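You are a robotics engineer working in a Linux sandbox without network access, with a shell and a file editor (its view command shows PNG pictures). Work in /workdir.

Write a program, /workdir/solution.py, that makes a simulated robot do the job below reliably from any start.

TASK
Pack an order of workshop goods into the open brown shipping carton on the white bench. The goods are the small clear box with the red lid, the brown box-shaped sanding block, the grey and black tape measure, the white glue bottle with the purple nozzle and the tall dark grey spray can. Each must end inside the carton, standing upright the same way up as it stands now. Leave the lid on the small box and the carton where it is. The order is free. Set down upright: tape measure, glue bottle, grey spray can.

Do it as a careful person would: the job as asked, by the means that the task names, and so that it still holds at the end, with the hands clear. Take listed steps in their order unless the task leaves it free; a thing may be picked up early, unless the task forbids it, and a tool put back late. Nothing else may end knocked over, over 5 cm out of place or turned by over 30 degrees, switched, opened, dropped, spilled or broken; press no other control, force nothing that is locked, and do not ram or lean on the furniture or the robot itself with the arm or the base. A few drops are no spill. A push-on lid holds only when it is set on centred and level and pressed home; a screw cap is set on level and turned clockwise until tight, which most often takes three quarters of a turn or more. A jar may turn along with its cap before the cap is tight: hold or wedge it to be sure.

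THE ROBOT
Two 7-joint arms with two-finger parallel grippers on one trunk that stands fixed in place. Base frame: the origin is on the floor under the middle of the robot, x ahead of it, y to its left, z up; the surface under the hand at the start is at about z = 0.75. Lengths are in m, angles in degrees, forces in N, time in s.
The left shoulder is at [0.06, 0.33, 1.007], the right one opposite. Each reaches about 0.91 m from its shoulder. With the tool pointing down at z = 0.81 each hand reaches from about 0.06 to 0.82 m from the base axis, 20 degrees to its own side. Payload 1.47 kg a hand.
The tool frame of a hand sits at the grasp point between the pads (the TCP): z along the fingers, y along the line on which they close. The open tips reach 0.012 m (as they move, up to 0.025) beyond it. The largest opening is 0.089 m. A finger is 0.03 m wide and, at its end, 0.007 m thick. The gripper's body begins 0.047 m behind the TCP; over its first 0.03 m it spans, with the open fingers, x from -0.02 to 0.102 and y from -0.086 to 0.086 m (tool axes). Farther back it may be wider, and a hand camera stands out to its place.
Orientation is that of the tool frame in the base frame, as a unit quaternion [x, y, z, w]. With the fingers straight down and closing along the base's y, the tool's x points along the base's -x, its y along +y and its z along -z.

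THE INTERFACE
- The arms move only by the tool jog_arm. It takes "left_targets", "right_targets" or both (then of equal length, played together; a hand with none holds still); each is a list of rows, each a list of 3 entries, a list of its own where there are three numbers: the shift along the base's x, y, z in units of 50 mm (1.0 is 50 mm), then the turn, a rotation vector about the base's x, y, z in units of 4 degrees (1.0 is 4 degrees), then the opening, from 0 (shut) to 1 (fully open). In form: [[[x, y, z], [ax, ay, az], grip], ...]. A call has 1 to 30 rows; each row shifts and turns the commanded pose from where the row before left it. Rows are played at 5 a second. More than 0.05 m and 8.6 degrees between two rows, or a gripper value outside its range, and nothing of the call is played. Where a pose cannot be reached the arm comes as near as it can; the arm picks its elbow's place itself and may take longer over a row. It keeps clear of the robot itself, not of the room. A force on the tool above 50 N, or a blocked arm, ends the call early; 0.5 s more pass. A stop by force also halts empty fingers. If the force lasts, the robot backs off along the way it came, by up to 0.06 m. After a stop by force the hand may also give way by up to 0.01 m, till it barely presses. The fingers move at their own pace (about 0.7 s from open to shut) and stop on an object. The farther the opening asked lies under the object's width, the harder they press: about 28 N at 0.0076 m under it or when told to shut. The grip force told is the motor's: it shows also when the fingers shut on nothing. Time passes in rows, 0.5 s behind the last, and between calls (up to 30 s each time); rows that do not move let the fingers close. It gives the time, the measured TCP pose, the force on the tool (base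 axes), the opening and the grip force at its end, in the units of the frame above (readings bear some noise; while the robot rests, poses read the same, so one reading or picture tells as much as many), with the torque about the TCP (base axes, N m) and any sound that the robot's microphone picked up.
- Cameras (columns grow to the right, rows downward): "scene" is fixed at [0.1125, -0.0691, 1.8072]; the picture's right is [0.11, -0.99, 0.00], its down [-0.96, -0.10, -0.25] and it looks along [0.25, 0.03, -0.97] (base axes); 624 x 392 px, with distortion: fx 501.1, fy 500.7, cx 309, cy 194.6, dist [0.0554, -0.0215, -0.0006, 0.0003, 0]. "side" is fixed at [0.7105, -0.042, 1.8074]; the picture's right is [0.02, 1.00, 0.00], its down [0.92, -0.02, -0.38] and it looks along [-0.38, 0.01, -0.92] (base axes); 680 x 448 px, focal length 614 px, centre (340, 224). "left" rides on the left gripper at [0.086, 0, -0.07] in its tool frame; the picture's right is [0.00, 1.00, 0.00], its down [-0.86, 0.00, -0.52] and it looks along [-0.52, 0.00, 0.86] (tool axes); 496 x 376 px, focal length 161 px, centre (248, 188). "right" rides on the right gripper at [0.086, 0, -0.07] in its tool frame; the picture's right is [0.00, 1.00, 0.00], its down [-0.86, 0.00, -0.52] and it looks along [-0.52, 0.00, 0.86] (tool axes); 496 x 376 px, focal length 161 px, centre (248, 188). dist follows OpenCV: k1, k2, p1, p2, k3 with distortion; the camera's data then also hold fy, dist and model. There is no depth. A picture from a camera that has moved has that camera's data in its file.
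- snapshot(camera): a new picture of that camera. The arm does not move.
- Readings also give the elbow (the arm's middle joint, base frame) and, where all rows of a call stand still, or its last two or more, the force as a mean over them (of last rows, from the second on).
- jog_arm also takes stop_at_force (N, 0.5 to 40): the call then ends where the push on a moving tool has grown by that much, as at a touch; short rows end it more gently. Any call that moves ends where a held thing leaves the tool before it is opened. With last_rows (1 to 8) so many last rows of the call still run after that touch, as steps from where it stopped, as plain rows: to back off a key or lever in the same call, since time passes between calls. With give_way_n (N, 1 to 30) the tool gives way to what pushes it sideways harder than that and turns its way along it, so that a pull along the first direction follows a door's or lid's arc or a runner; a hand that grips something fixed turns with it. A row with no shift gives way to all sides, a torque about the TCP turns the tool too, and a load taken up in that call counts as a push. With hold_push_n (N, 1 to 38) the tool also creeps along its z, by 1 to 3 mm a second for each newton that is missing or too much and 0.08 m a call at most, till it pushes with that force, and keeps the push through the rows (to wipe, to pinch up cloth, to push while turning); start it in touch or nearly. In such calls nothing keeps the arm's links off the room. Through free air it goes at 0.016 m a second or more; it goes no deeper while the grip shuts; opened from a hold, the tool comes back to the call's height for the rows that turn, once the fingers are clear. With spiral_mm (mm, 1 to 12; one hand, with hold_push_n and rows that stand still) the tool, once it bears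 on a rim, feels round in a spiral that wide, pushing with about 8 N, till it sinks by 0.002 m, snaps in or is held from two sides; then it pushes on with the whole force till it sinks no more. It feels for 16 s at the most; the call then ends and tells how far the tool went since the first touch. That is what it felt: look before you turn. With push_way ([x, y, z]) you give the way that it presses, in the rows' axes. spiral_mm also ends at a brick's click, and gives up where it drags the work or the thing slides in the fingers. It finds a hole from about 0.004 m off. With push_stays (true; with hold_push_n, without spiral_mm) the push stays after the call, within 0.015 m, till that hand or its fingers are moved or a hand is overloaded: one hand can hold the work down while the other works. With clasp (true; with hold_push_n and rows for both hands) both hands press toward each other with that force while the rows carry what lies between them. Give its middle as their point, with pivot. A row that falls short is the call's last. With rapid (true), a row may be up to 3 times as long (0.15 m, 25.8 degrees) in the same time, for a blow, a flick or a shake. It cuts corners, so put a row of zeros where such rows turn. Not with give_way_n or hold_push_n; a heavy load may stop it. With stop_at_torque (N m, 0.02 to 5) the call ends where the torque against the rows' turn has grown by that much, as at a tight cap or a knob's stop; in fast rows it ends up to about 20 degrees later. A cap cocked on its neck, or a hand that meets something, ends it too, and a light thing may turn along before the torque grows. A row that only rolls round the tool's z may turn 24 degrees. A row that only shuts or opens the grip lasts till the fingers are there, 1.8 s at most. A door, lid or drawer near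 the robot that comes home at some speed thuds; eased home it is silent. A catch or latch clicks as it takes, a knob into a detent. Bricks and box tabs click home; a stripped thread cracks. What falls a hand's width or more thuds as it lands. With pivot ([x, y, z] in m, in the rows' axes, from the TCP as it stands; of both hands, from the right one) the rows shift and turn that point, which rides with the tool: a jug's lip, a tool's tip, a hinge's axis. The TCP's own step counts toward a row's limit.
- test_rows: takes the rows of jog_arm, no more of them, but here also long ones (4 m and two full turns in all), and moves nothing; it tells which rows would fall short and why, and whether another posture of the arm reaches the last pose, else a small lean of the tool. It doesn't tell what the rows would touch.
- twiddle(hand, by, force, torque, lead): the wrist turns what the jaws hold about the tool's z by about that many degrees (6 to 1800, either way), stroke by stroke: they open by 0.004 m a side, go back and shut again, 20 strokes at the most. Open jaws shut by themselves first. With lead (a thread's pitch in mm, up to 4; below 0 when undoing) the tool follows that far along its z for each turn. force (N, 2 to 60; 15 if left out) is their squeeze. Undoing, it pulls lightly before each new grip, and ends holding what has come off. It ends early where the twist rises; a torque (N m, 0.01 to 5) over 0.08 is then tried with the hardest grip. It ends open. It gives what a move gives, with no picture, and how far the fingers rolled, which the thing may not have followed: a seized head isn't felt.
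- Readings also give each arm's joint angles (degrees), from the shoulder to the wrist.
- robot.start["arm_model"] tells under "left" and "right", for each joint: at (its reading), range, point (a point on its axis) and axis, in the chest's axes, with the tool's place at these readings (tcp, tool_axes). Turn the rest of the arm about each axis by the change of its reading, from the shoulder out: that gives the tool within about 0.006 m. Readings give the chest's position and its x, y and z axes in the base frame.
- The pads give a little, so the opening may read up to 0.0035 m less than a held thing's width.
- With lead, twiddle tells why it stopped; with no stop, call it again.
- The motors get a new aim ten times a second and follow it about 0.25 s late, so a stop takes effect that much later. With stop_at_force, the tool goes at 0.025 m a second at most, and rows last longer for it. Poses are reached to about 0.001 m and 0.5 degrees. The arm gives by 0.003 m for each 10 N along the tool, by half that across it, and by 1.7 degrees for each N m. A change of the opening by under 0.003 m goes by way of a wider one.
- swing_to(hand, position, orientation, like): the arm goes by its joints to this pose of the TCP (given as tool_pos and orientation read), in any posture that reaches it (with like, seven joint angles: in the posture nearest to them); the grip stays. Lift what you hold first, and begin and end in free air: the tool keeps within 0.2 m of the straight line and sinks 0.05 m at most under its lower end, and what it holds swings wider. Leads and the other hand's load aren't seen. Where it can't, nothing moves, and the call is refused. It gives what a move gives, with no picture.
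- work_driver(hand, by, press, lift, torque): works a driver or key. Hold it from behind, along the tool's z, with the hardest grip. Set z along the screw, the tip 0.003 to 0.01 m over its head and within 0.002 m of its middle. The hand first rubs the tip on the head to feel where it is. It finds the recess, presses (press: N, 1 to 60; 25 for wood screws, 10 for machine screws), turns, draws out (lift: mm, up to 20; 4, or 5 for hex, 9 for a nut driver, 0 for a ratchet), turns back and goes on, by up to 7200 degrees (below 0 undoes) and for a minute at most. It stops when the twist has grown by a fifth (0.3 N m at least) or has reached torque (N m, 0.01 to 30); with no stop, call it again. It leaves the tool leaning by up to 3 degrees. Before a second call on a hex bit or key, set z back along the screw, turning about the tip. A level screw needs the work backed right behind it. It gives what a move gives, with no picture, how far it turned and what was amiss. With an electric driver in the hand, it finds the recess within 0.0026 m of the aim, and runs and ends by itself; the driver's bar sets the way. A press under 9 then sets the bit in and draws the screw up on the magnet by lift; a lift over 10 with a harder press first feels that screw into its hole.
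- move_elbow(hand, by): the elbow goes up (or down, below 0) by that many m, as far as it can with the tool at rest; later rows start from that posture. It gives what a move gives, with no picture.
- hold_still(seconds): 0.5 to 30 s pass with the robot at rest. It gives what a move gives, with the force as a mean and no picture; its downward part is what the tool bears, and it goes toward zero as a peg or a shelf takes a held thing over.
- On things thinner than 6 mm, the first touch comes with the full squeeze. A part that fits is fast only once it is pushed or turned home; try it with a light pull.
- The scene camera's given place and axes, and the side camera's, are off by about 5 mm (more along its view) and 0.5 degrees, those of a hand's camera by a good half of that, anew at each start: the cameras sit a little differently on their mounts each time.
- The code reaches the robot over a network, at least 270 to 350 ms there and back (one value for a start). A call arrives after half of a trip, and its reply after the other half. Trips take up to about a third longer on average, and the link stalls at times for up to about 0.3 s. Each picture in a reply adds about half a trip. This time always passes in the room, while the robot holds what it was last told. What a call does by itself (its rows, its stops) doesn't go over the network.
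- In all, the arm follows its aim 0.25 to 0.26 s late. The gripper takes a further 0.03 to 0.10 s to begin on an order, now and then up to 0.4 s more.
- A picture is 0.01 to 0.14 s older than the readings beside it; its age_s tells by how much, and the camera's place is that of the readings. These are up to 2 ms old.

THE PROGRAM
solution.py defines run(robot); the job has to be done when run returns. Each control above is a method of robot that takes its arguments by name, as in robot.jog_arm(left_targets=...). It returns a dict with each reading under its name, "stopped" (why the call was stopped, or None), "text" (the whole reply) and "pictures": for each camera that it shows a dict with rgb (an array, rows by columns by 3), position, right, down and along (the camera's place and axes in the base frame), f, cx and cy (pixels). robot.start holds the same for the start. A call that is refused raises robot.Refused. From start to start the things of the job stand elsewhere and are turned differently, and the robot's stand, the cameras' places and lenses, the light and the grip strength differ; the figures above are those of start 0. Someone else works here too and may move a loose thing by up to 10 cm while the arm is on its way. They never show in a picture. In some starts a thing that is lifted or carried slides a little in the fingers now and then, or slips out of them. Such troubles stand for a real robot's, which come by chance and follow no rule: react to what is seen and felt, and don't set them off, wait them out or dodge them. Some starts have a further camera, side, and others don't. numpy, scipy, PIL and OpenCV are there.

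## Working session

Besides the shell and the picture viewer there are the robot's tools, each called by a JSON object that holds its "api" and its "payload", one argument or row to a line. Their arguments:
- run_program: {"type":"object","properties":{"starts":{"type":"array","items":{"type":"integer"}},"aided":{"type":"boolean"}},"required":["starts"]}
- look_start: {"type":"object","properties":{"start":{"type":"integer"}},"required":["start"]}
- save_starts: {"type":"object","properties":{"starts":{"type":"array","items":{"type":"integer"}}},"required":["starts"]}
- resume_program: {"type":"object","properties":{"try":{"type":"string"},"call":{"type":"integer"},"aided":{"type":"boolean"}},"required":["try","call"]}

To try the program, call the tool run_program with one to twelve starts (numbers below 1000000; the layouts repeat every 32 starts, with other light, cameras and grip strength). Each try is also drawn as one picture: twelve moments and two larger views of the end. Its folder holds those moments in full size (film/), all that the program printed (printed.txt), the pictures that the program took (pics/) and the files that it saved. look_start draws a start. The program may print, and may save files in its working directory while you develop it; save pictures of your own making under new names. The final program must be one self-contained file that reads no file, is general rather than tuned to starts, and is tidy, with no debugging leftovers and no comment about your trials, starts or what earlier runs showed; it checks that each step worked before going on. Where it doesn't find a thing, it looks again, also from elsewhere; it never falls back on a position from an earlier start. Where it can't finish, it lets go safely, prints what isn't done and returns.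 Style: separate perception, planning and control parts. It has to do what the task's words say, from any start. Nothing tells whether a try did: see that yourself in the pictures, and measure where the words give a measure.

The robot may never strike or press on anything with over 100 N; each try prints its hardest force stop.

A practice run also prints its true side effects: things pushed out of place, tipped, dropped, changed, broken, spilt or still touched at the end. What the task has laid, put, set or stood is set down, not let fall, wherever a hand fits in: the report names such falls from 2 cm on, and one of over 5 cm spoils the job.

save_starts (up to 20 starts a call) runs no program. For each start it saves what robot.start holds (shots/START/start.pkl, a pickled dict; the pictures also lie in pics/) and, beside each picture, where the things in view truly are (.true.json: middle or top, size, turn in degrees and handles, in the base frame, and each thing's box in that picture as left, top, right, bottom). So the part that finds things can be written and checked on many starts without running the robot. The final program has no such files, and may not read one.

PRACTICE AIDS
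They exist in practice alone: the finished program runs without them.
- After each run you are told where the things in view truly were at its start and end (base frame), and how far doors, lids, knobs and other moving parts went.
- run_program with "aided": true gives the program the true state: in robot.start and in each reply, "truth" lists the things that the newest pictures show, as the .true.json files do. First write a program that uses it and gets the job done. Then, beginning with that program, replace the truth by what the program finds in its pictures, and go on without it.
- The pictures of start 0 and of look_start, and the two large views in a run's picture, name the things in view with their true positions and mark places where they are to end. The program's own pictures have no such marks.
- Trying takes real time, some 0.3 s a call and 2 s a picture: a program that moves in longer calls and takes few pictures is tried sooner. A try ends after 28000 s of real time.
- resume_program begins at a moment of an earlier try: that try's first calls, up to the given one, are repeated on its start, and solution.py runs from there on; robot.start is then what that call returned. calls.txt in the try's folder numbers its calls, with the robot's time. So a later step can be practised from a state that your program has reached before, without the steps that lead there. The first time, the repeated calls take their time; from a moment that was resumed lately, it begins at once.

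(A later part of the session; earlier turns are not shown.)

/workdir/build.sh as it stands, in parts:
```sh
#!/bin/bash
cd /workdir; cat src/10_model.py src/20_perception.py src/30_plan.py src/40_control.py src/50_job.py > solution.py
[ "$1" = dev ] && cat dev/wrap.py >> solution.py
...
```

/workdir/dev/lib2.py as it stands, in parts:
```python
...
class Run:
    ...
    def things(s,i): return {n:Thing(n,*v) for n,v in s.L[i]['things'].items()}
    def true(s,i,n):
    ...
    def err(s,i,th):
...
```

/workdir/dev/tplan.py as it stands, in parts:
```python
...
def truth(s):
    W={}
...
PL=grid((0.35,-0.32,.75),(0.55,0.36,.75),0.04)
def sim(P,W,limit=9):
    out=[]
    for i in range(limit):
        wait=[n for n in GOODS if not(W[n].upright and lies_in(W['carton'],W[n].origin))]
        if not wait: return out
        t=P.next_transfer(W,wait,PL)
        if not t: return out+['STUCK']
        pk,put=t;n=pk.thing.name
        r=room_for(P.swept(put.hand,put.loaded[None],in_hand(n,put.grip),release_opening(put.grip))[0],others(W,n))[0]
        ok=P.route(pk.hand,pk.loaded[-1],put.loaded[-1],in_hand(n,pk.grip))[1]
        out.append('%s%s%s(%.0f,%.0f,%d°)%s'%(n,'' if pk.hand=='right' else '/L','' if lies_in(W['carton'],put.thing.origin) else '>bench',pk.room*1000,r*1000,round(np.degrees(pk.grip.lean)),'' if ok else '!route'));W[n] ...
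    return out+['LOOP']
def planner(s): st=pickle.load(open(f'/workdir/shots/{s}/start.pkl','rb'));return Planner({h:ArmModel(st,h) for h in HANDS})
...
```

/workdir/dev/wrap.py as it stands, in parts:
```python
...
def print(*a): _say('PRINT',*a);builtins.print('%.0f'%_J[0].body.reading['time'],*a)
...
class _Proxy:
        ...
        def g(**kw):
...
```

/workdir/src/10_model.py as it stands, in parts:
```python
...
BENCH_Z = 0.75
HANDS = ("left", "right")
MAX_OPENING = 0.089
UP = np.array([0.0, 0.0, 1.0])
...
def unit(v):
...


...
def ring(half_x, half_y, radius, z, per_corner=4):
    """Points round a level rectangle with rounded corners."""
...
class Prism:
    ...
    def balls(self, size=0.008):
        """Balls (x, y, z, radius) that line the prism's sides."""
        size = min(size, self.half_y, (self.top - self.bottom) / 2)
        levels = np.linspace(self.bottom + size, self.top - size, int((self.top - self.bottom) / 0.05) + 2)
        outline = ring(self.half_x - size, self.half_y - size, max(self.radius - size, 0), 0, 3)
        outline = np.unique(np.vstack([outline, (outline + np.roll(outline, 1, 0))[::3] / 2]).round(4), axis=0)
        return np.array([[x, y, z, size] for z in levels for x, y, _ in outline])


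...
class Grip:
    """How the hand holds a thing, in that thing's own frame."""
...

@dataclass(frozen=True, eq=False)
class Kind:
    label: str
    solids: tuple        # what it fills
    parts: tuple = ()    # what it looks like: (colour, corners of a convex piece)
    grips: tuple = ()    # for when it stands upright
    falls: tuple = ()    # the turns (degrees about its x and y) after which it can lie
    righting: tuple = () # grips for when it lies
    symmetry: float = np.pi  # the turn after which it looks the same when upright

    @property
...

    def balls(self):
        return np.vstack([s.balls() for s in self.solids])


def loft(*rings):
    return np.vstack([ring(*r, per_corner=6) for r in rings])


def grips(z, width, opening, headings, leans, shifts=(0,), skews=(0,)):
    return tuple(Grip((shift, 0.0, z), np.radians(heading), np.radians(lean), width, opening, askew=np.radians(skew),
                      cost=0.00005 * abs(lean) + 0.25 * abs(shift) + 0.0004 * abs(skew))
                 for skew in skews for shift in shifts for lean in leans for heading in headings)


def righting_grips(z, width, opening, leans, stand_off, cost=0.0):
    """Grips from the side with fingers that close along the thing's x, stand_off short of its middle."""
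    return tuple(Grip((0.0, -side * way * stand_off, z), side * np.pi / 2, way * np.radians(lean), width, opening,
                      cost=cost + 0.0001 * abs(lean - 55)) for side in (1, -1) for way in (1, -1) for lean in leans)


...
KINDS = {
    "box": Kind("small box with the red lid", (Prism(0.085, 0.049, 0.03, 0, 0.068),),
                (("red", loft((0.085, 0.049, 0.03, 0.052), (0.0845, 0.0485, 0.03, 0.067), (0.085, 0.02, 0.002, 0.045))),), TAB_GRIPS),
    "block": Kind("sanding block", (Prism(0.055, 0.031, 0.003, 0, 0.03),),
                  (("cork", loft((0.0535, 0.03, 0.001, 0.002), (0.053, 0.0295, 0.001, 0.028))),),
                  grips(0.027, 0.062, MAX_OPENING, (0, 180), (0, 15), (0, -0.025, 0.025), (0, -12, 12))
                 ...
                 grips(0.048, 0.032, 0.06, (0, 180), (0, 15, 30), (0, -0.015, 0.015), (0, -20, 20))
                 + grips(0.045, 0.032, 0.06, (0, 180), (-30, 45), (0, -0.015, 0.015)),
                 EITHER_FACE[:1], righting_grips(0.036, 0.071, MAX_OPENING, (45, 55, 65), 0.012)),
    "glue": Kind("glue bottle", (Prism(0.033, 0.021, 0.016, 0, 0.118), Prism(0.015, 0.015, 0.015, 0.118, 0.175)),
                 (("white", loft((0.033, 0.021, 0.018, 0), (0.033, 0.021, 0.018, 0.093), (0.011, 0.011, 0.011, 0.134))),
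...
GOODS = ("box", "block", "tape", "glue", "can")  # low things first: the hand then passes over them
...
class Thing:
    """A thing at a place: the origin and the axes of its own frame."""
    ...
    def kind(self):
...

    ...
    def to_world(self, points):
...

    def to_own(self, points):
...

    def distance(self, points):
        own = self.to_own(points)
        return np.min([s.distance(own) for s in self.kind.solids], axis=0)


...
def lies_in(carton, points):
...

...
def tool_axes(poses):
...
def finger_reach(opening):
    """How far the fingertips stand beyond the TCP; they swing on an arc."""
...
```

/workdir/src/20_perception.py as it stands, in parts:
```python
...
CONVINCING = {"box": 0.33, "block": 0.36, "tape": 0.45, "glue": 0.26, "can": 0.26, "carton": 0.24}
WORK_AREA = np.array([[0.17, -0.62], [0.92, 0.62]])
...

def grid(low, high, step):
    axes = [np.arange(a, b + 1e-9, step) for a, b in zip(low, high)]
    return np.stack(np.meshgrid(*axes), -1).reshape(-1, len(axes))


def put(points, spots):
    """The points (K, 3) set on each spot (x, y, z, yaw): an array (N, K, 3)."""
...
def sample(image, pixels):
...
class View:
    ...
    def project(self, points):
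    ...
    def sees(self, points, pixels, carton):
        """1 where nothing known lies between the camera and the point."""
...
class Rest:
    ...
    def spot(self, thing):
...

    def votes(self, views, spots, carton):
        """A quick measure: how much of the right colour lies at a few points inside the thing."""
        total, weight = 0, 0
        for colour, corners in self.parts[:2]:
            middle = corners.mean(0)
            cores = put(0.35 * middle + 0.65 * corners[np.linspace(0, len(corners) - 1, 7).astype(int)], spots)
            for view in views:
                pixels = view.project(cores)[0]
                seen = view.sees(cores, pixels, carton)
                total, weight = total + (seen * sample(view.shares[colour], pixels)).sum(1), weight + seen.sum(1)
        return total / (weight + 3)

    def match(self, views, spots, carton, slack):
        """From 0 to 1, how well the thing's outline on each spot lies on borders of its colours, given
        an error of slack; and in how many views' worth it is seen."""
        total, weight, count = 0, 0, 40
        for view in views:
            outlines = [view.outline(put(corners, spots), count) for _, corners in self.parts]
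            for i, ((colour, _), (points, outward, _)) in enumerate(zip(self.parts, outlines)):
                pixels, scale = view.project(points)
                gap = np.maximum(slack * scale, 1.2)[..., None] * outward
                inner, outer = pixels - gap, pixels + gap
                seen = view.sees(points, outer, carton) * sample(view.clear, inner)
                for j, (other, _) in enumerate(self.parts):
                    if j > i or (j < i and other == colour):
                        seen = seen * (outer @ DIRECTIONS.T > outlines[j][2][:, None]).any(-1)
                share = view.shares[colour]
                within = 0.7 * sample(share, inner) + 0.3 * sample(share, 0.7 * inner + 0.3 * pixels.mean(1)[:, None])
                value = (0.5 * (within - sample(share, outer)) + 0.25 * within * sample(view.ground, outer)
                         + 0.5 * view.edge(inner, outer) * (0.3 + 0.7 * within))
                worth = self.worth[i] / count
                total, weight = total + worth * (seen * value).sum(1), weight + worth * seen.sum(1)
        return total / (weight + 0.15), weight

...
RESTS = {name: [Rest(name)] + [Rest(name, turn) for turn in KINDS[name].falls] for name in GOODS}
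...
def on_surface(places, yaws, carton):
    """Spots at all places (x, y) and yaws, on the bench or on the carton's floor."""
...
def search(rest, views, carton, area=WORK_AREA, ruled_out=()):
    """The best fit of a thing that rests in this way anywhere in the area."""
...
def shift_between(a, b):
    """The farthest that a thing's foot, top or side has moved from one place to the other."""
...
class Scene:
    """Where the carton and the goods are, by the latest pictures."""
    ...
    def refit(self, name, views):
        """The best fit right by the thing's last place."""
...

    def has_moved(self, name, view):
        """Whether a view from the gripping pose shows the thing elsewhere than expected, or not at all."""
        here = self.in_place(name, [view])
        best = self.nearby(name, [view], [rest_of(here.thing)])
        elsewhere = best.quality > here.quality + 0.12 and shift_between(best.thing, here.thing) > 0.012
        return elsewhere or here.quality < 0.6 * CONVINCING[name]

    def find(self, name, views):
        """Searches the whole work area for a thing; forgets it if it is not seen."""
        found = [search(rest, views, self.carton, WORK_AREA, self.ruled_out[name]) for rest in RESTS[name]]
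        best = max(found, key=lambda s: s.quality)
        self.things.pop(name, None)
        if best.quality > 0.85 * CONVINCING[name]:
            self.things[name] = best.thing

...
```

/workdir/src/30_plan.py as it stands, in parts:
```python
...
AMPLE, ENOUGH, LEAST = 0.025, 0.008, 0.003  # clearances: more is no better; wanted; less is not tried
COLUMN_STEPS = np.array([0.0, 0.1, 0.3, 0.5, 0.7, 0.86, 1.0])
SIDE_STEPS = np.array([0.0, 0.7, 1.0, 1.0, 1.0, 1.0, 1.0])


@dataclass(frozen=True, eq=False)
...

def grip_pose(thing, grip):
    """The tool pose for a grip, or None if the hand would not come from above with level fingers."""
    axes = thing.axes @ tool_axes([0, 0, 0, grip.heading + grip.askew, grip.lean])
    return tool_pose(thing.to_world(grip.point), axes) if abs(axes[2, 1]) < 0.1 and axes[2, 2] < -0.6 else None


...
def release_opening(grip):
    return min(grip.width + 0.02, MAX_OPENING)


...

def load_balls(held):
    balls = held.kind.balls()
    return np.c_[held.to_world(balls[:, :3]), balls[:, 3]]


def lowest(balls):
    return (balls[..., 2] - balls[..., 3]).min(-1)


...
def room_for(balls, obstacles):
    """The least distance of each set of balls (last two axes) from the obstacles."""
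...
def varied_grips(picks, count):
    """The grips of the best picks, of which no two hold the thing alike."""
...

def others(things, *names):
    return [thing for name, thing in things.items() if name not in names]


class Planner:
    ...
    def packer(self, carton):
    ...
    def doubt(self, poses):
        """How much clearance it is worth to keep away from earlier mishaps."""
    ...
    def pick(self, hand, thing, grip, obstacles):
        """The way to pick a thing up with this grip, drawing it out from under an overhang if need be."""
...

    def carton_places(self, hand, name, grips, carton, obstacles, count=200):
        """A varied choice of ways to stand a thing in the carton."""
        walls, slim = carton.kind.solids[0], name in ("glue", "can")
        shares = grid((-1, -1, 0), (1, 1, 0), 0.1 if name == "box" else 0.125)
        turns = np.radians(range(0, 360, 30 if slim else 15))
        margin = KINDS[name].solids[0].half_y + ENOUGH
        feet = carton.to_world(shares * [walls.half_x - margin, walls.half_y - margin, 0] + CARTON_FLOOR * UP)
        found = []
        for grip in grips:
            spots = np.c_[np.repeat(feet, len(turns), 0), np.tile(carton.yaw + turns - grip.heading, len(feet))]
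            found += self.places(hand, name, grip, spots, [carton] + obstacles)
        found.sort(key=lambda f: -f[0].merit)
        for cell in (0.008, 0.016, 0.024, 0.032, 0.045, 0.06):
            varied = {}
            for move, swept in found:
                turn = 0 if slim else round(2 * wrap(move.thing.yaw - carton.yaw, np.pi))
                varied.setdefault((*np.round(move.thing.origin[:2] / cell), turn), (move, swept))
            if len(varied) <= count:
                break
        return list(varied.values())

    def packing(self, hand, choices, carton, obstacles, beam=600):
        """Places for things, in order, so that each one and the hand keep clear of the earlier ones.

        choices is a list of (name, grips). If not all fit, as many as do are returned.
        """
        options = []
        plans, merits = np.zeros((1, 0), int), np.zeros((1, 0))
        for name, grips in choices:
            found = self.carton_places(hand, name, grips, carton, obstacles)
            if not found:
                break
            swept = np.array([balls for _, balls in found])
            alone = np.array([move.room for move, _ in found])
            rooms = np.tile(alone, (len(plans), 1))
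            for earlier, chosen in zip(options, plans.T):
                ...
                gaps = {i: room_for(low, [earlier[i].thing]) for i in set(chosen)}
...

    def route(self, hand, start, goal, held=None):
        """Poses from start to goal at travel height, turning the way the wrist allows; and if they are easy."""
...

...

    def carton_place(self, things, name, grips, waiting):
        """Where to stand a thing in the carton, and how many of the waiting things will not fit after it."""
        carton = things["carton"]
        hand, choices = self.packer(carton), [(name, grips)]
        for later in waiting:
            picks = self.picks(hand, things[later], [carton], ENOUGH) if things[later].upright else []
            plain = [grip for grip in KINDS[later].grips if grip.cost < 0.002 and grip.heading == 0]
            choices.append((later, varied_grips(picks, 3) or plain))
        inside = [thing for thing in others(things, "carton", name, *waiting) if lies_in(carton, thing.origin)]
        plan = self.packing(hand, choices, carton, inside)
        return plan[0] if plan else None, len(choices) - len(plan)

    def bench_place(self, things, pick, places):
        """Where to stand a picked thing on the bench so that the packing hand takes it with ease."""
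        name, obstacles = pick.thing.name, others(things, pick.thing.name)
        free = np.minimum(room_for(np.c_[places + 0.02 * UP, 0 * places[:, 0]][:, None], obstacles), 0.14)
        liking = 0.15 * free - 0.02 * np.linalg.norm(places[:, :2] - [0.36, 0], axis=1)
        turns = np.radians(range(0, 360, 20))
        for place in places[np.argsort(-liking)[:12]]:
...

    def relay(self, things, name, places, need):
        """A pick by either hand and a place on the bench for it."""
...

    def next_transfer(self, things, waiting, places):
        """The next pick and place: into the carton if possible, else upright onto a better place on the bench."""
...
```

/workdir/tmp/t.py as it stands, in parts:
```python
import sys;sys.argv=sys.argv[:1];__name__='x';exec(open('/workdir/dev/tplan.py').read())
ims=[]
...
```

View /workdir/tmp/g.png

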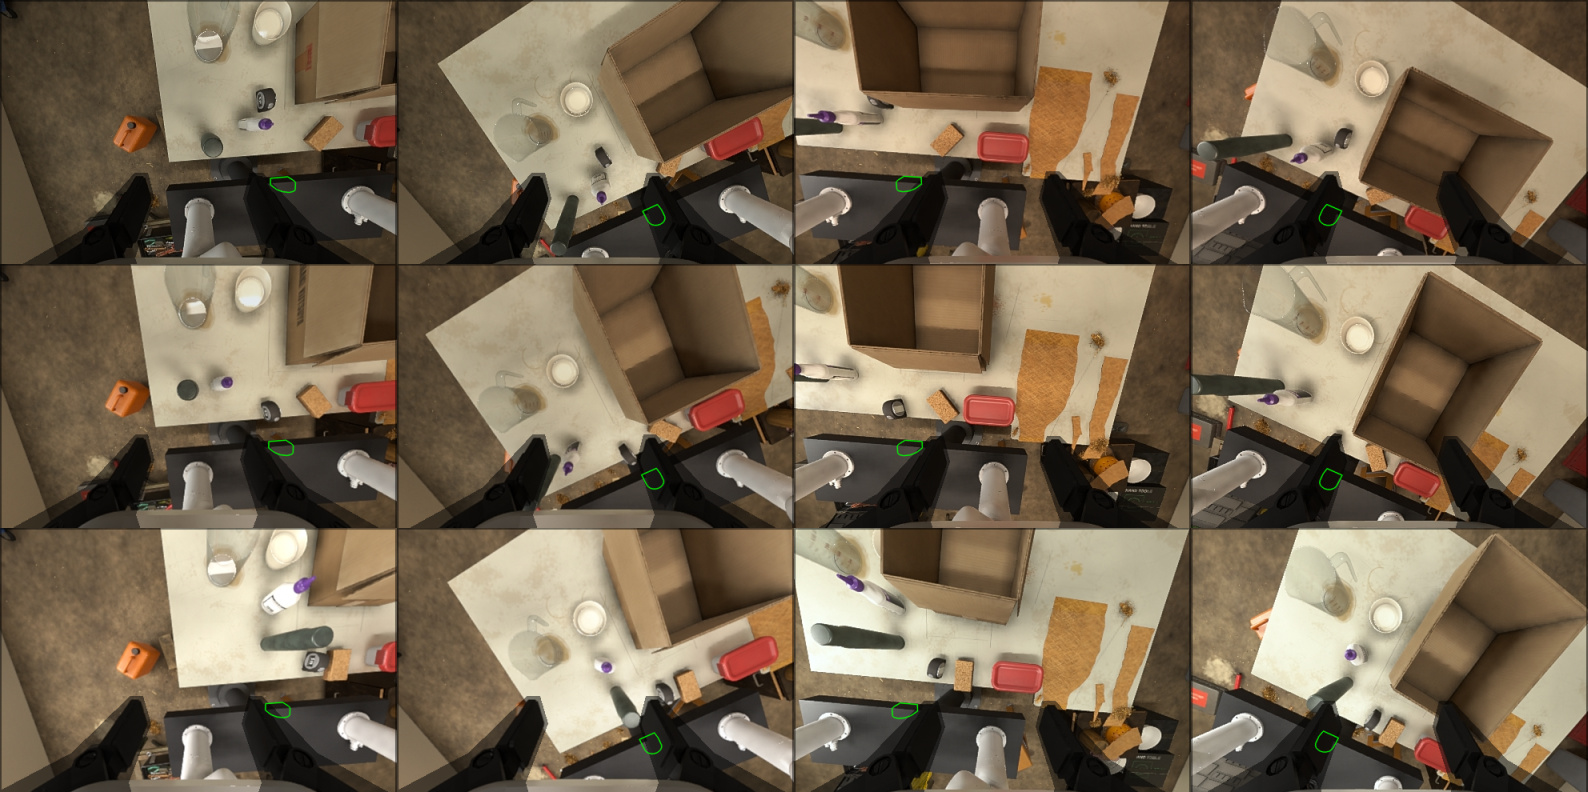

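```bash
cd /workdir && python3 - <<'EOF'
import re
p='src/20_perception.py';s=open(p).read()
old=s[s.index('    def votes(self'):s.index('    def match(self')]
new='''    def votes(self, views, spots, carton):
        """A quick measure: how much more of the right colour lies at a few points in the thing than round it."""
        score = 0
        for scale, sign in ((0.65, 1.0), (1.9, -0.6)):
            total, weight = 0, 0
            for colour, corners in self.parts[:2]:
                middle, some = corners.mean(0), corners[np.linspace(0, len(corners) - 1, 7).astype(int)]
                points = put(middle + scale * (some - middle), spots)
                for view in views:
                    pixels = view.project(points)[0]
                    seen = view.sees(points, pixels, carton) if scale < 1 else sample(view.clear, pixels)
                    total = total + (seen * sample(view.shares[colour], pixels)).sum(1)
                    weight = weight + seen.sum(1)
            score = score + sign * total / (weight + 3)
        return score

'''
s=s.replace(old,new);open(p,'w').write(s)
p='src/10_model.py';s=open(p).read()
s=s.replace('''        """Balls (x, y, z, radius) that line the prism's sides."""''','''        """Balls (x, y, z, radius) that line the prism's sides and, if it is broad, the middle of its foot."""''')
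s=s.replace('''        return np.array([[x, y, z, size] for z in levels for x, y, _ in outline])
''','''        keel = [[x, 0, levels[0], size] for x in np.linspace(-0.6, 0.6, 4) * self.half_x if self.half_y > 0.03]
        return np.array([[x, y, z, size] for z in levels for x, y, _ in outline] + keel)
''')
open(p,'w').write(s)
EOF
cat > tmp/t1.py <<'EOF'
exec(open('/workdir/dev/lib2.py').read())
for d in sorted(glob.glob('runs/014*')):
    R=Run(d[5:],10);V=[R.view(i) for i in range(6)];c=R.true(5,'carton');out=[]
    for n in GOODS:
        t=R.true(5,n);r=RESTS[n][0];sp=r.spot(t)[None];sp[0,2]=.75
        spots=on_surface(grid(*WORK_AREA,.012),np.arange(0,max(r.period,.1),np.pi/8),c);vo=r.votes(V,spots,c)
        s=search(r,V,c);out.append('%s r%d %s q%.2f'%(n,(vo>r.votes(V,sp,c)[0]).sum(),R.err(5,s.thing),s.quality))
    print(d[9:],*out)
EOF
python3 tmp/t1.py
cat > tmp/t2.py <<'EOF'
exec(open('/workdir/dev/lib2.py').read())
import collections
rng=np.random.default_rng(0);A=collections.defaultdict(list)
for d in sorted(glob.glob('runs/014*')):
    R=Run(d[5:],60);log=open(d+'/log.txt').read().split('\n');last=None;cnt=collections.Counter()
    for l in log:
        w=l.split()
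        if len(w)>2 and w[1]=='pic': last=int(w[2])
        if len(w)>3 and w[1]=='has_moved' and last<60:
            n=w[3].split('(')[0];cnt[n]+=1
            if cnt[n]>2: continue
            v=R.view(last);S=Scene()
            for off in (0,0.006,0.012,0.012,0.02,0.02,0.035,0.035,0.06):
                S.things=R.things(last);t=S.things[n];a=rng.uniform(0,7);t=S.things[n]=Thing(n,t.origin+off*np.array([np.cos(a),np.sin(a),0]),t.axes)
                s=S.refit(n,[v]);A[n,off].append((s.quality,shift_between(s.thing,t)*1000))
for n in GOODS:
    print(n)
    for off in (0,.006,.012,.02,.035,.06):
        a=np.array(A[n,off]);ok=(a[:,0]>.8*CONVINCING[n])&(a[:,1]<10);print('  ',off,'accepted %d/%d'%(ok.sum(),len(a)),'q %.2f..%.2f shift %.0f..%.0f'%(a[:,0].min(),a[:,0].max(),a[:,1].min(),a[:,1].max()),a[ok,0].round(2) if off>.015 else '')
EOF
python3 tmp/t2.py
```

```text
start0 box r36 (-5,-1,0°) q0.75 block r0 (1,-3,0°) q0.76 tape r2 (-0,-1,-4°) q0.58 glue r6 (-0,-2,-12°) q0.46 can r0 (-2,-1,0°) q0.72
start11 box r67 (-3,3,0°) q0.67 block r1 (-0,1,1°) q0.68 tape r1 (1,1,-2°) q0.57 glue r1 (2,-0,-0°) q0.50 can r0 (2,0,0°) q0.61
start17 box r16 (-0,0,0°) q0.63 block r1 (1,-1,-0°) q0.69 tape r1 (2,-2,-3°) q0.51 glue r0 (2,-2,10°) q0.39 can r1 (1,-2,0°) q0.74
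start28 box r26 (-0,2,-0°) q0.68 block r2 (0,0,-0°) q0.68 tape r0 (-1,0,2°) q0.58 glue r2 (-2,2,-2°) q0.44 can r1 (-0,0,0°) q0.67
start5 box r10 (-2,3,0°) q0.68 block r0 (-1,1,-1°) q0.67 tape r1 (-0,2,3°) q0.52 glue r3 (-0,1,-1°) q0.48 can r1 (0,2,0°) q0.62
start9 box r14 (-5,2,1°) q0.68 block r2 (-1,-1,-1°) q0.69 tape r38 (-5,-0,-1°) q0.58 glue r5 (-1,-1,1°) q0.45 can r3 (-3,2,0°) q0.63
box
   0 accepted 8/8 q 0.34..0.80 shift 2..6 
   0.006 accepted 7/8 q 0.33..0.80 shift 4..10 
   0.012 accepted 2/16 q 0.34..0.80 shift 9..17 
   0.02 accepted 1/16 q 0.22..0.80 shift 8..42 [0.6]
   0.035 accepted 0/16 q 0.03..0.62 shift 11..61 []
   0.06 accepted 0/8 q 0.03..0.17 shift 13..67 []
block
   0 accepted 5/5 q 0.68..0.72 shift 0..2 
   0.006 accepted 5/5 q 0.66..0.72 shift 6..7 
   0.012 accepted 0/10 q 0.67..0.72 shift 11..13 
   0.02 accepted 1/10 q 0.49..0.73 shift 10..21 [0.49]
   0.035 accepted 1/10 q 0.28..0.45 shift 7..39 [0.36]
   0.06 accepted 0/5 q 0.12..0.24 shift 11..28 []
tape
   0 accepted 6/6 q 0.72..0.80 shift 0..2 
   0.006 accepted 6/6 q 0.71..0.78 shift 5..7 
   0.012 accepted 0/12 q 0.70..0.79 shift 11..14 
   0.02 accepted 0/12 q 0.24..0.80 shift 15..23 []
   0.035 accepted 0/12 q 0.12..0.53 shift 5..43 []
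   0.06 accepted 0/6 q 0.01..0.15 shift 8..28 []
glue
   0 accepted 6/6 q 0.60..0.71 shift 1..8 
   0.006 accepted 6/6 q 0.60..0.71 shift 7..9 
   0.012 accepted 0/12 q 0.60..0.70 shift 12..15 
   0.02 accepted 0/12 q 0.61..0.71 shift 20..24 []
   0.035 accepted 0/12 q 0.06..0.42 shift 17..47 []
   0.06 accepted 0/6 q 0.03..0.10 shift 6..31 []
can
   0 accepted 5/5 q 0.59..0.71 shift 0..2 
   0.006 accepted 5/5 q 0.59..0.71 shift 4..6 
   0.012 accepted 0/10 q 0.59..0.71 shift 11..13 
   0.02 accepted 0/10 q 0.58..0.71 shift 18..20 []
   0.035 accepted 0/10 q 0.05..0.65 shift 6..35 []
   0.06 accepted 0/5 q 0.02..0.28 shift 2..22 []
```

```bash
cd /workdir && python3 - <<'EOF'
p='src/20_perception.py';s=open(p).read()
old=s[s.index('    def has_moved('):s.index('    def find(self')]
new='''    def has_moved(self, name, view):
        """Whether a view from the gripping pose shows the thing elsewhere than expected, or not at all."""
        sighting = self.refit(name, [view])
        return sighting.quality < 0.8 * CONVINCING[name] or shift_between(sighting.thing, self.things[name]) > 0.011

'''
s=s.replace(old,new);open(p,'w').write(s)

p='src/10_model.py';s=open(p).read()
s=s.replace('''                 + grips(0.045, 0.032, 0.06, (0, 180), (-30, 45), (0, -0.015, 0.015)),
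''','''                 + grips(0.045, 0.032, 0.06, (0, 180), (-30, 45), (0, -0.015, 0.015))
                 + grips(0.036, 0.071, MAX_OPENING, (90, 270), (0, 15, -15, 30, -30), cost=0.008),
''')
s=s.replace('''def grips(z, width, opening, headings, leans, shifts=(0,), skews=(0,)):
    return tuple(Grip((shift, 0.0, z), np.radians(heading), np.radians(lean), width, opening, askew=np.radians(skew),
                      cost=0.00005''','''def grips(z, width, opening, headings, leans, shifts=(0,), skews=(0,), cost=0.0):
    return tuple(Grip((shift, 0.0, z), np.radians(heading), np.radians(lean), width, opening, askew=np.radians(skew),
                      cost=cost + 0.00005''')
s=s.replace('''def righting_grips(z, width, opening, leans, stand_off, cost=0.0):''','''def righting_grips(z, width, opening, leans, stand_off):''').replace("cost=cost + 0.0001 * abs(lean - 55))","cost=0.0001 * abs(lean - 55))")
s=s.replace('''    def distance(self, points):
        own = self.to_own(points)
''','''    def balls(self):
        balls = self.kind.balls()
        return np.c_[self.to_world(balls[:, :3]), balls[:, 3]]

    def distance(self, points):
        own = self.to_own(points)
''')
open(p,'w').write(s)

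p='src/30_plan.py';s=open(p).read()
old=s[s.index('def load_balls'):s.index('def lowest')];s=s.replace(old,'').replace('load_balls(held)','held.balls()')
s=s.replace('''def grip_pose(thing, grip):''','''@dataclass(frozen=True, eq=False)
class Slide:
    """The hand's ways up from the first and from the last pose of a stroke with the fingertips on a thing."""
    hand: str
    thing: Thing
    first: np.ndarray
    last: np.ndarray


def grip_pose(thing, grip):''')
s=s.replace('''SIDE_STEPS = np.array([0.0, 0.7, 1.0, 1.0, 1.0, 1.0, 1.0])
''','''SIDE_STEPS = np.array([0.0, 0.7, 1.0, 1.0, 1.0, 1.0, 1.0])
SLIDING_OPENING = 0.02
''')
old=s[s.index('    def packing('):s.index('    def route(')]
new='''    def packing(self, hand, choices, carton, obstacles):
        """Places for things, in order, so that each one and the hand keep clear of the earlier ones.

        choices is a list of (name, grips). Returns the first thing's move and how many things do not fit.
        """
        options = [self.carton_places(hand, name, grips, carton, obstacles) for name, grips in choices]
        if not options[0]:
            return None, len(choices)
        options = [found for found in options if found]
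        plan, rooms = best_combination(options)
        return options[0][plan[0]][0], len(choices) - np.sum(rooms > LEAST)

'''
s=s.replace(old,new)
s=s.replace('''def others(things''','''def gaps_between(earlier, later):
    """For two lists of (move, swept balls): the room that each earlier thing leaves each later move."""
    swept = np.array([balls for _, balls in later])
    low = lowest(np.swapaxes(swept, 0, 1)) < BENCH_Z + earlier[0][0].thing.kind.height + AMPLE
    return np.array([room_for(swept[:, low], [move.thing]) for move, _ in earlier], np.float32)


def best_combination(options, beam=250):
    """One option of each list, by a beam search that looks ahead; returns their numbers and their rooms."""
    rooms = [np.float32([[move.room for move, _ in found]]) for found in options]
    costs = [np.float32([move.room - move.merit for move, _ in found]) for found in options]
    plans = np.zeros((1, 0), int)
    for k, found in enumerate(options):
        gaps = {i: gaps_between(found, options[i]) for i in range(k + 1, len(options))}
        merits = [(rooms[i] - costs[i])[np.arange(len(plans)), plans[:, i]][:, None] for i in range(k)]
        merits += [rooms[k] - costs[k]]
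        merits += [(np.minimum(rooms[i][:, None], gaps[i]) - costs[i]).max(-1) for i in gaps]
        merits = np.maximum(np.broadcast_arrays(*merits), -0.01)
        total = merits.sum(0) + 3 * merits.min(0)
        total += np.random.default_rng(0).uniform(0, 0.001, total.shape)  # keeps ties varied
        rows, columns = np.unravel_index(np.argsort(-total, axis=None)[:beam], total.shape)
        plans = np.c_[plans[rows], columns]
        rooms = [np.minimum(room[rows], gaps[i][columns]) if i in gaps else room[rows] for i, room in enumerate(rooms)]
    return plans[0], np.array([room[0, i] for room, i in zip(rooms, plans[0])])


def others(things''')
s=s.replace('''        plan = self.packing(hand, choices, carton, inside)
        return plan[0] if plan else None, len(choices) - len(plan)
''','''        return self.packing(hand, choices, carton, inside)
''')
old=s[s.index('    def next_transfer('):]
new='''    def stroke(self, thing, shift, obstacles):
        """The best way for either hand to set its fingertips on a thing and move them by the shift."""
        balls, solid = thing.balls(), thing.kind.solids[0]
        top = np.r_[thing.to_world(UP * solid.top / 2)[:2], (balls[:, 2] + balls[:, 3]).max()]
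        ahead, heading, lean = grid((0, 0, -0.6), (0.012, 6.2, 0.6), (0.012, np.pi / 8, 0.3)).T
        poses = np.c_[top + ahead[:, None] * unit(shift), heading, lean]
        tips = np.c_[-0.013 * np.sign(lean.round(2)), 0 * lean, 0 * lean + finger_reach(SLIDING_OPENING)]
        poses[:, :3] -= (tool_axes(poses) @ tips[..., None])[..., 0]
        best, best_merit = None, -1.0
        for hand in HANDS:
            ways = [self.columns(hand, poses + np.r_[share * shift, 0, 0], None) for share in (0, 0.5, 1)]
            balls, easy = self.swept(hand, np.concatenate(ways, 1), None, SLIDING_OPENING)
            rooms = np.minimum(room_for(balls, obstacles), AMPLE)
            merits = np.where(easy & (rooms > 0.005), rooms - 0.2 * ahead - 0.004 * np.abs(lean) - self.doubt(poses), -1)
            if merits.max() > best_merit:
                best, best_merit = Slide(hand, thing, ways[0][merits.argmax()], ways[2][merits.argmax()]), merits.max()
        return best

    def slide(self, things, name, places):
        """The way to slide a low thing toward an open place until it can be gripped."""
        thing, obstacles, carton = things[name], others(things, name), things["carton"]
        if thing.upright and name not in ("box", "block"):
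            return None
        goals = carton.origin[None] if lies_in(carton, thing.middle) else places
        ways = (goals - thing.middle) * [1, 1, 0]
        ways = ways[np.argsort(np.linalg.norm(ways, axis=1))[:24:3]]
        wanted = min(room_for(thing.balls(), obstacles), ENOUGH) - 0.002
        for length in (0.04, 0.06, 0.09, 0.12):
            for way in ways:
                shift = min(length, np.linalg.norm(way)) * unit(way)
                path = [replace(thing, origin=thing.origin + share * shift) for share in (0.25, 0.5, 0.75, 1)]
                if (min(room_for(step.balls(), obstacles) for step in path) > wanted
                        and any(self.picks(hand, path[-1], obstacles, 0.016) for hand in HANDS)):
                    slide = self.stroke(thing, shift, obstacles)
                    if slide:
                        return slide
        return None

    def next_step(self, things, waiting, places):
        """The next pick and place, into the carton or upright onto a better place on the bench; or a slide."""
        hand = self.packer(things["carton"])
        for need, may_not_fit in ((ENOUGH, 0), (LEAST, 0), (LEAST, len(waiting))):
            stuck = []
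            for name in waiting:
                thing, rest = things[name], [other for other in waiting if other != name]
                picks = self.picks(hand, thing, others(things, name), need) if thing.upright else []
                if picks:
                    put, left_over = self.carton_place(things, name, varied_grips(picks, 4), rest)
                    if put and left_over <= may_not_fit and put.room >= need:
                        return next(pick for pick in picks if pick.grip is put.grip), put
                frees = any(self.picks(h, things[other], others(things, other, name), need)
                            for other in stuck for h in HANDS)
                awkward = not picks or picks[0].grip.cost > 0.002
                step = self.relay(things, name, places, need) if awkward or frees else None
                if not picks and not step:
                    stuck.append(name)
                    if need < ENOUGH or not any(self.picks(h, thing, others(things, *rest, name), need) for h in HANDS):
                        step = self.slide(things, name, places)
                if step:
                    return step
        return None
'''
s=s.replace(old,new);open(p,'w').write(s)
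p='src/20_perception.py';s=open(p).read()
s=s.replace("for a, b in zip(low, high)]","for a, b, step in np.broadcast(low, high, steps)]").replace("def grid(low, high, step):","def grid(low, high, steps):");open(p,'w').write(s)
p='dev/tplan.py';s=open(p).read()
s=s.replace("P.next_transfer","P.next_step").replace("        pk,put=t;","""        if isinstance(t,Slide):
            sh=(t.last[0]-t.first[0])[:3];n=t.thing.name;out.append('SLIDE %s %s lean %.0f'%(n,sh[:2].round(3),np.degrees(t.first[0,4])));W[n]=replace(t.thing,origin=t.thing.origin+sh);continue
        pk,put=t;""").replace("t=P.next_step(W,wait,PL)","t=P.next_step(W,wait,PL[room_for(np.c_[PL+.01*UP,0*PL[:,0]][:,None],W.values())>0.055])")
open(p,'w').write(s)
EOF
export OMP_NUM_THREADS=1 OPENBLAS_NUM_THREADS=1; (python3 dev/tplan.py 21 24 25 11 13 28 > tmp/p1.txt 2>&1 & python3 dev/tplan.py 19 15 26 0 1 3 > tmp/p2.txt 2>&1; wait); cat tmp/p1.txt tmp/p2.txt
```

```text
21 box(25,14,0°) SLIDE block [-0.036 -0.114] lean -17 block(15,9,30°) tape(25,14,0°) glue(25,19,0°) can(25,18,30°) 20s
24 block/L>bench(21,42,0°) block(25,31,-30°) tape(12,28,-15°) glue(25,17,30°) can(25,19,0°) box(25,4,0°) 30s
25 box(24,11,0°) tape(25,16,0°) SLIDE block [-0.004 -0.12 ] lean -17 block>bench(8,18,-30°) block(25,17,0°) glue(25,17,30°) can(25,20,15°) 32s
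11 block(8,18,0°) box(25,11,0°) tape(25,10,30°) glue(25,23,30°) can(25,22,15°) 20s
13 block(25,18,0°) tape(25,22,-30°) glue(25,26,30°) can(25,21,0°) box(25,6,0°) 29s
28 box(25,21,0°) glue(25,17,30°) block(25,5,15°) can(25,12,15°) tape(25,8,0°) 32s
19 block/L>bench(14,63,15°) block(25,18,0°) tape(25,25,0°) box(25,12,0°) glue(25,18,15°) can(25,15,30°) 32s
15 block(11,25,15°) tape(15,23,30°) box(25,12,0°) glue(25,20,0°) can(25,15,0°) 26s
26 block(8,25,30°) box(25,9,0°) tape(23,10,30°) glue(25,23,15°) can(25,19,0°) 20s
0 box(25,14,0°) block(25,10,0°) tape(20,10,30°) glue(25,21,0°) can(25,19,15°) 15s
1 box(25,11,0°) block(25,17,0°) tape(25,16,0°) glue(25,24,30°) can(25,15,15°) 11s
3 block(24,16,15°) tape(25,26,0°) glue/L>bench(25,39,0°) glue(25,22,0°) box(25,8,0°) can(25,20,0°) 35s
```

```bash
cd /workdir && cat > tmp/t3.py <<'EOF'
import sys;sys.path.insert(0,'dev')
exec(open('dev/tplan.py').read().split("if __name__")[0])
np.set_printoptions(precision=3,suppress=True,linewidth=200)
for s in sys.argv[1:]:
    P=planner(s);W=truth(s);c=W['carton'];h='right'
    pk=P.picks(h,W['box'],others(W,'box'),LEAST);print(s,'carton',c.origin[:2],np.degrees(c.yaw).round(),[(p.room.round(3),p.grip.point[0],round(p.grip.heading,1)) for p in pk])
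    if not pk: continue
    ch=[('box',varied_grips(pk,4))]+[(n,varied_grips(P.picks(h,W[n],[c],ENOUGH),3) or [g for g in KINDS[n].grips if g.cost<.002 and g.heading==0]) for n in GOODS[1:]]
    t0=time.time();op=[P.carton_places(h,n,g,c,[]) for n,g in ch];t1=time.time();print('  ',[(len(o),round(max([m.room for m,_ in o],default=0),3)) for o in op],[[round(np.degrees(g.lean)) for g in gs] for _,gs in ch])
    plan,rooms=best_combination([o for o in op if o]);print('  ',rooms,'%.1f %.1f'%(t1-t0,time.time()-t1))
EOF
export OMP_NUM_THREADS=1 OPENBLAS_NUM_THREADS=1; (python3 tmp/t3.py 24 11 13 28 > tmp/p1.txt 2>&1 & python3 tmp/t3.py 19 15 26 3 > tmp/p2.txt 2>&1; wait); cat tmp/p1.txt tmp/p2.txt
```

```text
24 carton [ 0.62  -0.151] -90.0 [(np.float64(0.025), 0.088, 0.0), (np.float64(0.025), 0.088, 3.1), (np.float64(0.023), -0.088, 0.0), (np.float64(0.023), -0.088, 3.1)]
   [(121, np.float64(0.025)), (181, np.float64(0.025)), (195, np.float64(0.025)), (153, np.float64(0.025)), (189, np.float64(0.025))] [[0, 0], [0, 0], [-30, -15], [30], [30, 15, 0]]
   [0.005 0.025 0.015 0.011 0.019] 2.7 1.0
11 carton [ 0.694 -0.227] -4.0 [(np.float64(0.025), 0.088, 0.0), (np.float64(0.025), 0.088, 3.1), (np.float64(0.025), -0.088, 0.0), (np.float64(0.025), -0.088, 3.1)]
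   [(163, np.float64(0.025)), (187, np.float64(0.025)), (189, np.float64(0.025)), (177, np.float64(0.025)), (178, np.float64(0.025))] [[0, 0], [0, 15, -30], [0, 15, 30], [0, 15, 30], [0, 15, 30]]
   [0.008 0.014 0.01  0.025 0.024] 2.9 1.2
13 carton [ 0.664 -0.208] -19.0 [(np.float64(0.025), 0.088, 0.0), (np.float64(0.025), 0.088, 3.1), (np.float64(0.015), -0.088, 0.0), (np.float64(0.015), -0.088, 3.1)]
   [(114, np.float64(0.025)), (180, np.float64(0.025)), (147, np.float64(0.025)), (160, np.float64(0.025)), (182, np.float64(0.025))] [[0, 0], [0, 15, 0], [0, -30, 0], [30, 15], [15, 0, 30]]
   [0.008 0.01  0.013 0.018 0.025] 3.0 0.9
28 carton [ 0.741 -0.213] -87.0 [(np.float64(0.025), 0.088, 0.0), (np.float64(0.025), 0.088, 3.1), (np.float64(0.025), -0.088, 0.0), (np.float64(0.025), -0.088, 3.1)]
   [(127, np.float64(0.025)), (193, np.float64(0.025)), (147, np.float64(0.025)), (154, np.float64(0.025)), (169, np.float64(0.025))] [[0, 0], [15, -30, 30], [0, 15, 30], [15, 0, 30], [0, 15, 30]]
   [0.021 0.005 0.005 0.023 0.015] 1.9 0.9
19 carton [ 0.642 -0.2  ] -177.0 [(np.float64(0.025), 0.088, 0.0), (np.float64(0.025), 0.088, 3.1), (np.float64(0.023), -0.088, 0.0), (np.float64(0.023), -0.088, 3.1)]
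   [(117, np.float64(0.025)), (173, np.float64(0.025)), (187, np.float64(0.025)), (162, np.float64(0.025)), (187, np.float64(0.025))] [[0, 0], [0, 0, 15], [0, 15, 0], [30, 15], [0, 15, 30]]
   [0.008 0.021 0.013 0.02  0.019] 3.6 1.0
15 carton [ 0.69  -0.323] -176.0 [(np.float64(0.025), 0.088, 0.0), (np.float64(0.025), 0.088, 3.1), (np.float64(0.025), -0.088, 0.0), (np.float64(0.025), -0.088, 3.1)]
   [(198, np.float64(0.025)), (180, np.float64(0.025)), (138, np.float64(0.025)), (173, np.float64(0.025)), (182, np.float64(0.025))] [[0, 0], [0, 15, -30], [-30, 0, -30], [30, 15, 0], [0, 15, 30]]
   [0.008 0.01  0.013 0.013 0.025] 3.3 1.1
26 carton [ 0.686 -0.279] -179.0 [(np.float64(0.025), 0.088, 0.0), (np.float64(0.025), 0.088, 3.1), (np.float64(0.025), -0.088, 0.0), (np.float64(0.025), -0.088, 3.1)]
   [(110, np.float64(0.025)), (36, np.float64(0.015)), (196, np.float64(0.025)), (163, np.float64(0.025)), (183, np.float64(0.025))] [[0, 0], [-30, 30, 45], [0, 15, 30], [15, 0, 30], [0, 15, 30]]
   [ 0.025 -0.041  0.02   0.019  0.024] 2.5 0.8
3 carton [ 0.677 -0.204] -170.0 [(np.float64(0.025), 0.088, 0.0), (np.float64(0.025), 0.088, 3.1), (np.float64(0.025), -0.088, 0.0), (np.float64(0.025), -0.088, 3.1)]
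   [(200, np.float64(0.025)), (37, np.float64(0.013)), (137, np.float64(0.025)), (164, np.float64(0.025)), (182, np.float64(0.025))] [[0, 0], [30, -30, 45], [0, 15, -30], [0, 15, 30], [0, 15, 30]]
   [0.005 0.01  0.004 0.019 0.025] 2.5 0.8
```

```bash
cd /workdir && python3 - <<'EOF'
p='src/30_plan.py';s=open(p).read()
s=s.replace("return min(grip.width + 0.02, MAX_OPENING)","return min(grip.width + 0.015, MAX_OPENING)")
s=s.replace("count=200):","count=400):").replace("for cell in (0.008, 0.016, 0.024, 0.032, 0.045, 0.06):","for cell in (0.006, 0.012, 0.018, 0.024, 0.032, 0.045):")
s=s.replace("margin = KINDS[name].solids[0].half_y + ENOUGH","margin = KINDS[name].solids[0].half_y + 0.011")
old=s[s.index('    def packing('):s.index('    def route(')];s=s.replace(old,'')
old=s[s.index('    def carton_place(self'):s.index('    def bench_place(')]
new='''    def carton_place(self, things, name, grips, waiting):
        """Where to stand a thing in the carton, and the least room that this leaves it and the waiting things."""
        carton = things["carton"]
        hand = self.packer(carton)
        inside = [thing for thing in others(things, "carton", name, *waiting) if lies_in(carton, thing.origin)]
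        options = [self.carton_places(hand, name, grips, carton, inside)]
        if not options[0]:
            return None, -1.0
        for later in waiting:
            picks = self.picks(hand, things[later], [carton], ENOUGH) if things[later].upright else []
            if not picks or picks[0].grip.cost > PLAIN:  # it can be stood elsewhere and gripped anew
                picks = []
            plain = [grip for grip in KINDS[later].grips if grip.cost < PLAIN and grip.heading == 0]
            options.append(self.carton_places(hand, later, varied_grips(picks, 3) or plain, carton, inside))
        plan, rooms = best_combination([found for found in options if found])
        return options[0][plan[0]][0], rooms.min() if all(options) else 0.0

'''
s=s.replace(old,new)
s=s.replace("SLIDING_OPENING = 0.02\n","SLIDING_OPENING = 0.02\nPLAIN = 0.002  # a grip that costs more than this is worth changing on the bench\n")
s=s.replace("for need, may_not_fit in ((ENOUGH, 0), (LEAST, 0), (LEAST, len(waiting))):","for need, need_in_carton in ((ENOUGH, 0.006), (LEAST, LEAST), (LEAST, -1.0)):")
s=s.replace('''                    put, left_over = self.carton_place(things, name, varied_grips(picks, 4), rest)
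                    if put and left_over <= may_not_fit and put.room >= need:''','''                    put, room = self.carton_place(things, name, varied_grips(picks, 4), rest)
                    if room > need_in_carton:''')
s=s.replace("picks[0].grip.cost > 0.002","picks[0].grip.cost > PLAIN")
open(p,'w').write(s)
EOF
export OMP_NUM_THREADS=1 OPENBLAS_NUM_THREADS=1; (python3 dev/tplan.py 21 24 25 11 13 28 4 5 6 7 8 9 10 12 16 17 > tmp/p1.txt 2>&1 & python3 dev/tplan.py 19 15 26 0 1 3 18 20 22 23 27 29 30 31 46 > tmp/p2.txt 2>&1; wait); cat tmp/p1.txt tmp/p2.txt
```

```text
21 box(25,10,0°) SLIDE block [-0.036 -0.114] lean -17 block(15,11,30°) tape(25,18,0°) glue(25,21,0°) can(25,20,30°) 23s
24 box(25,10,0°) block(25,14,0°) tape(12,10,-15°) glue(25,19,30°) can(25,22,15°) 14s
25 box(24,23,0°) tape(25,15,0°) SLIDE block [-0.004 -0.12 ] lean -17 block>bench(8,20,-30°) block(25,12,0°) glue(25,16,30°) can(25,22,15°) 33s
11 box(25,13,0°) block(8,12,0°) tape(25,12,30°) glue(25,30,30°) can(25,20,15°) 17s
13 box(25,13,0°) block(25,12,0°) tape(25,14,-30°) glue(25,19,15°) can(25,18,30°) 16s
28 box(25,23,0°) block(25,6,15°) tape(25,7,0°) glue(25,25,30°) can(25,13,15°) 15s
4 box(25,10,0°) block(23,16,0°) tape/L>bench(16,69,45°) tape(25,18,0°) glue/L>bench(25,86,0°) glue(25,20,30°) can(25,20,0°) 21s
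5 box(25,23,0°) block(25,14,0°) tape(25,12,30°) glue(25,16,30°) can(25,20,0°) 17s
6 box(25,10,0°) block(25,17,0°) tape(25,13,0°) glue/L>bench(25,126,0°) glue(25,20,15°) can(25,23,15°) 18s
7 box(24,10,0°) block(25,16,0°) tape(25,13,0°) glue(25,20,30°) can(25,22,0°) 17s
8 box(25,13,0°) block(18,15,0°) tape(25,15,0°) glue(25,20,30°) can(25,12,15°) 14s
9 box(24,10,0°) block(24,16,0°) tape(25,13,0°) glue(25,20,30°) can(25,18,30°) 16s
10 box(25,13,0°) block(23,8,30°) tape(25,12,0°) glue(25,20,30°) can(25,18,30°) 17s
12 box(25,10,0°) block(25,13,0°) tape(25,18,0°) glue(25,20,30°) can(25,19,0°) 15s
16 box(25,10,0°) block(18,16,0°) tape(25,13,0°) glue(25,20,30°) can(25,18,15°) 14s
17 box(25,16,0°) block(25,9,0°) tape(25,12,0°) glue(25,26,30°) can(25,20,15°) 14s
19 box(25,23,0°) block(25,12,0°) tape(25,10,0°) glue(25,20,30°) can(25,18,15°) 16s
15 box(25,10,0°) block(8,13,15°) tape(15,11,15°) glue(25,22,15°) can(25,21,30°) 18s
26 box(25,10,0°) block(8,11,30°) tape(23,12,30°) glue(25,27,30°) can(25,24,0°) 17s
0 box(25,10,0°) block(25,16,0°) tape(20,12,30°) glue(25,23,15°) can(25,22,15°) 18s
1 box(25,13,0°) block(25,12,0°) tape(25,10,0°) glue(25,26,30°) can(25,20,30°) 14s
3 block(24,26,15°) box(25,10,0°) tape(25,13,0°) glue/L>bench(25,85,0°) glue(25,22,30°) can(25,20,0°) 27s
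18 box(25,13,0°) block(25,12,0°) tape(25,12,30°) glue(25,24,30°) can(25,18,30°) 14s
20 box(25,10,0°) block(25,14,15°) tape(16,12,-15°) glue(25,27,30°) can(25,17,15°) 15s
22 box(25,23,0°) block(17,12,0°) tape(25,11,0°) glue(25,20,30°) can(25,18,30°) 15s
23 box(25,23,0°) block(25,14,0°) tape(22,15,0°) glue(25,19,30°) can(25,22,30°) 15s
27 box(25,9,0°) block(25,10,0°) tape(25,18,15°) glue(25,17,30°) can(25,21,30°) 14s
29 box(25,10,0°) block(21,12,0°) tape(25,16,0°) glue(25,20,30°) can(25,18,0°) 15s
30 box(25,13,0°) block(25,9,0°) tape(25,18,0°) glue(25,20,30°) can(25,21,30°) 17s
31 box(25,7,0°) block(25,16,0°) tape(25,11,15°) glue(25,19,0°) can(25,24,30°) 15s
46 box(25,23,0°) block(25,12,0°) tape(25,12,30°) glue(25,21,15°) can(25,21,15°) 17s
```

```bash
cd /workdir && sed -n '/def stroke/,$p' src/30_plan.py | head -30 && grep -n "next_transfer\|next_step" -r src dev/wrap.py
```

```text
    def stroke(self, thing, shift, obstacles):
        """The best way for either hand to set its fingertips on a thing and move them by the shift."""
        balls, solid = thing.balls(), thing.kind.solids[0]
        top = np.r_[thing.to_world(UP * solid.top / 2)[:2], (balls[:, 2] + balls[:, 3]).max()]
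        ahead, heading, lean = grid((0, 0, -0.6), (0.012, 6.2, 0.6), (0.012, np.pi / 8, 0.3)).T
        poses = np.c_[top + ahead[:, None] * unit(shift), heading, lean]
        tips = np.c_[-0.013 * np.sign(lean.round(2)), 0 * lean, 0 * lean + finger_reach(SLIDING_OPENING)]
        poses[:, :3] -= (tool_axes(poses) @ tips[..., None])[..., 0]
        best, best_merit = None, -1.0
        for hand in HANDS:
            ways = [self.columns(hand, poses + np.r_[share * shift, 0, 0], None) for share in (0, 0.5, 1)]
            balls, easy = self.swept(hand, np.concatenate(ways, 1), None, SLIDING_OPENING)
            rooms = np.minimum(room_for(balls, obstacles), AMPLE)
            merits = np.where(easy & (rooms > 0.005), rooms - 0.2 * ahead - 0.004 * np.abs(lean) - self.doubt(poses), -1)
            if merits.max() > best_merit:
                best, best_merit = Slide(hand, thing, ways[0][merits.argmax()], ways[2][merits.argmax()]), merits.max()
        return best

    def slide(self, things, name, places):
        """The way to slide a low thing toward an open place until it can be gripped."""
        thing, obstacles, carton = things[name], others(things, name), things["carton"]
        if thing.upright and name not in ("box", "block"):
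            return None
        goals = carton.origin[None] if lies_in(carton, thing.middle) else places
        ways = (goals - thing.middle) * [1, 1, 0]
        ways = ways[np.argsort(np.linalg.norm(ways, axis=1))[:24:3]]
        wanted = min(room_for(thing.balls(), obstacles), ENOUGH) - 0.002
        for length in (0.04, 0.06, 0.09, 0.12):
            for way in ways:
                shift = min(length, np.linalg.norm(way)) * unit(way)
src/50_job.py:261:            transfer = waiting and self.planner.next_transfer(scene.things, waiting, scene.bare_places())
src/30_plan.py:355:    def next_step(self, things, waiting, places):
dev/wrap.py:58:_patch(Planner,'next_transfer',lambda s,a,o:' -> '.join(_mv(m) for m in o) if o else 'none')
```

```bash
cd /workdir && cat > tmp/t4.py <<'EOF'
exec(open('dev/tplan.py').read().split("if __name__")[0])
import matplotlib;matplotlib.use('Agg');import matplotlib.pyplot as plt
f,A=plt.subplots(1,2,figsize=(12,6))
for a,s in zip(A,(21,25)):
    W=truth(s);pl=PL[room_for(np.c_[PL+.01*UP,0*PL[:,0]][:,None],W.values())>0.055]
    for n,t in W.items():
        so=t.kind.solids[0]
        for m in ((0,.027) if n=='carton' else (0,)):
            r=t.to_world(ring(so.half_x+m,so.half_y+m,so.radius,0));a.fill(-r[:,1],r[:,0],alpha=.4)
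    a.plot(-pl[:,1],pl[:,0],'k.');a.axis('equal');a.set_title(s)
plt.savefig('tmp/g.png',dpi=70)
EOF
python3 tmp/t4.py
```

```text
Traceback (most recent call last):
  File "/workdir/tmp/t4.py", line 2, in <module>
    import matplotlib;matplotlib.use('Agg');import matplotlib.pyplot as plt
    ^^^^^^^^^^^^^^^^^
ModuleNotFoundError: No module named 'matplotlib'
```

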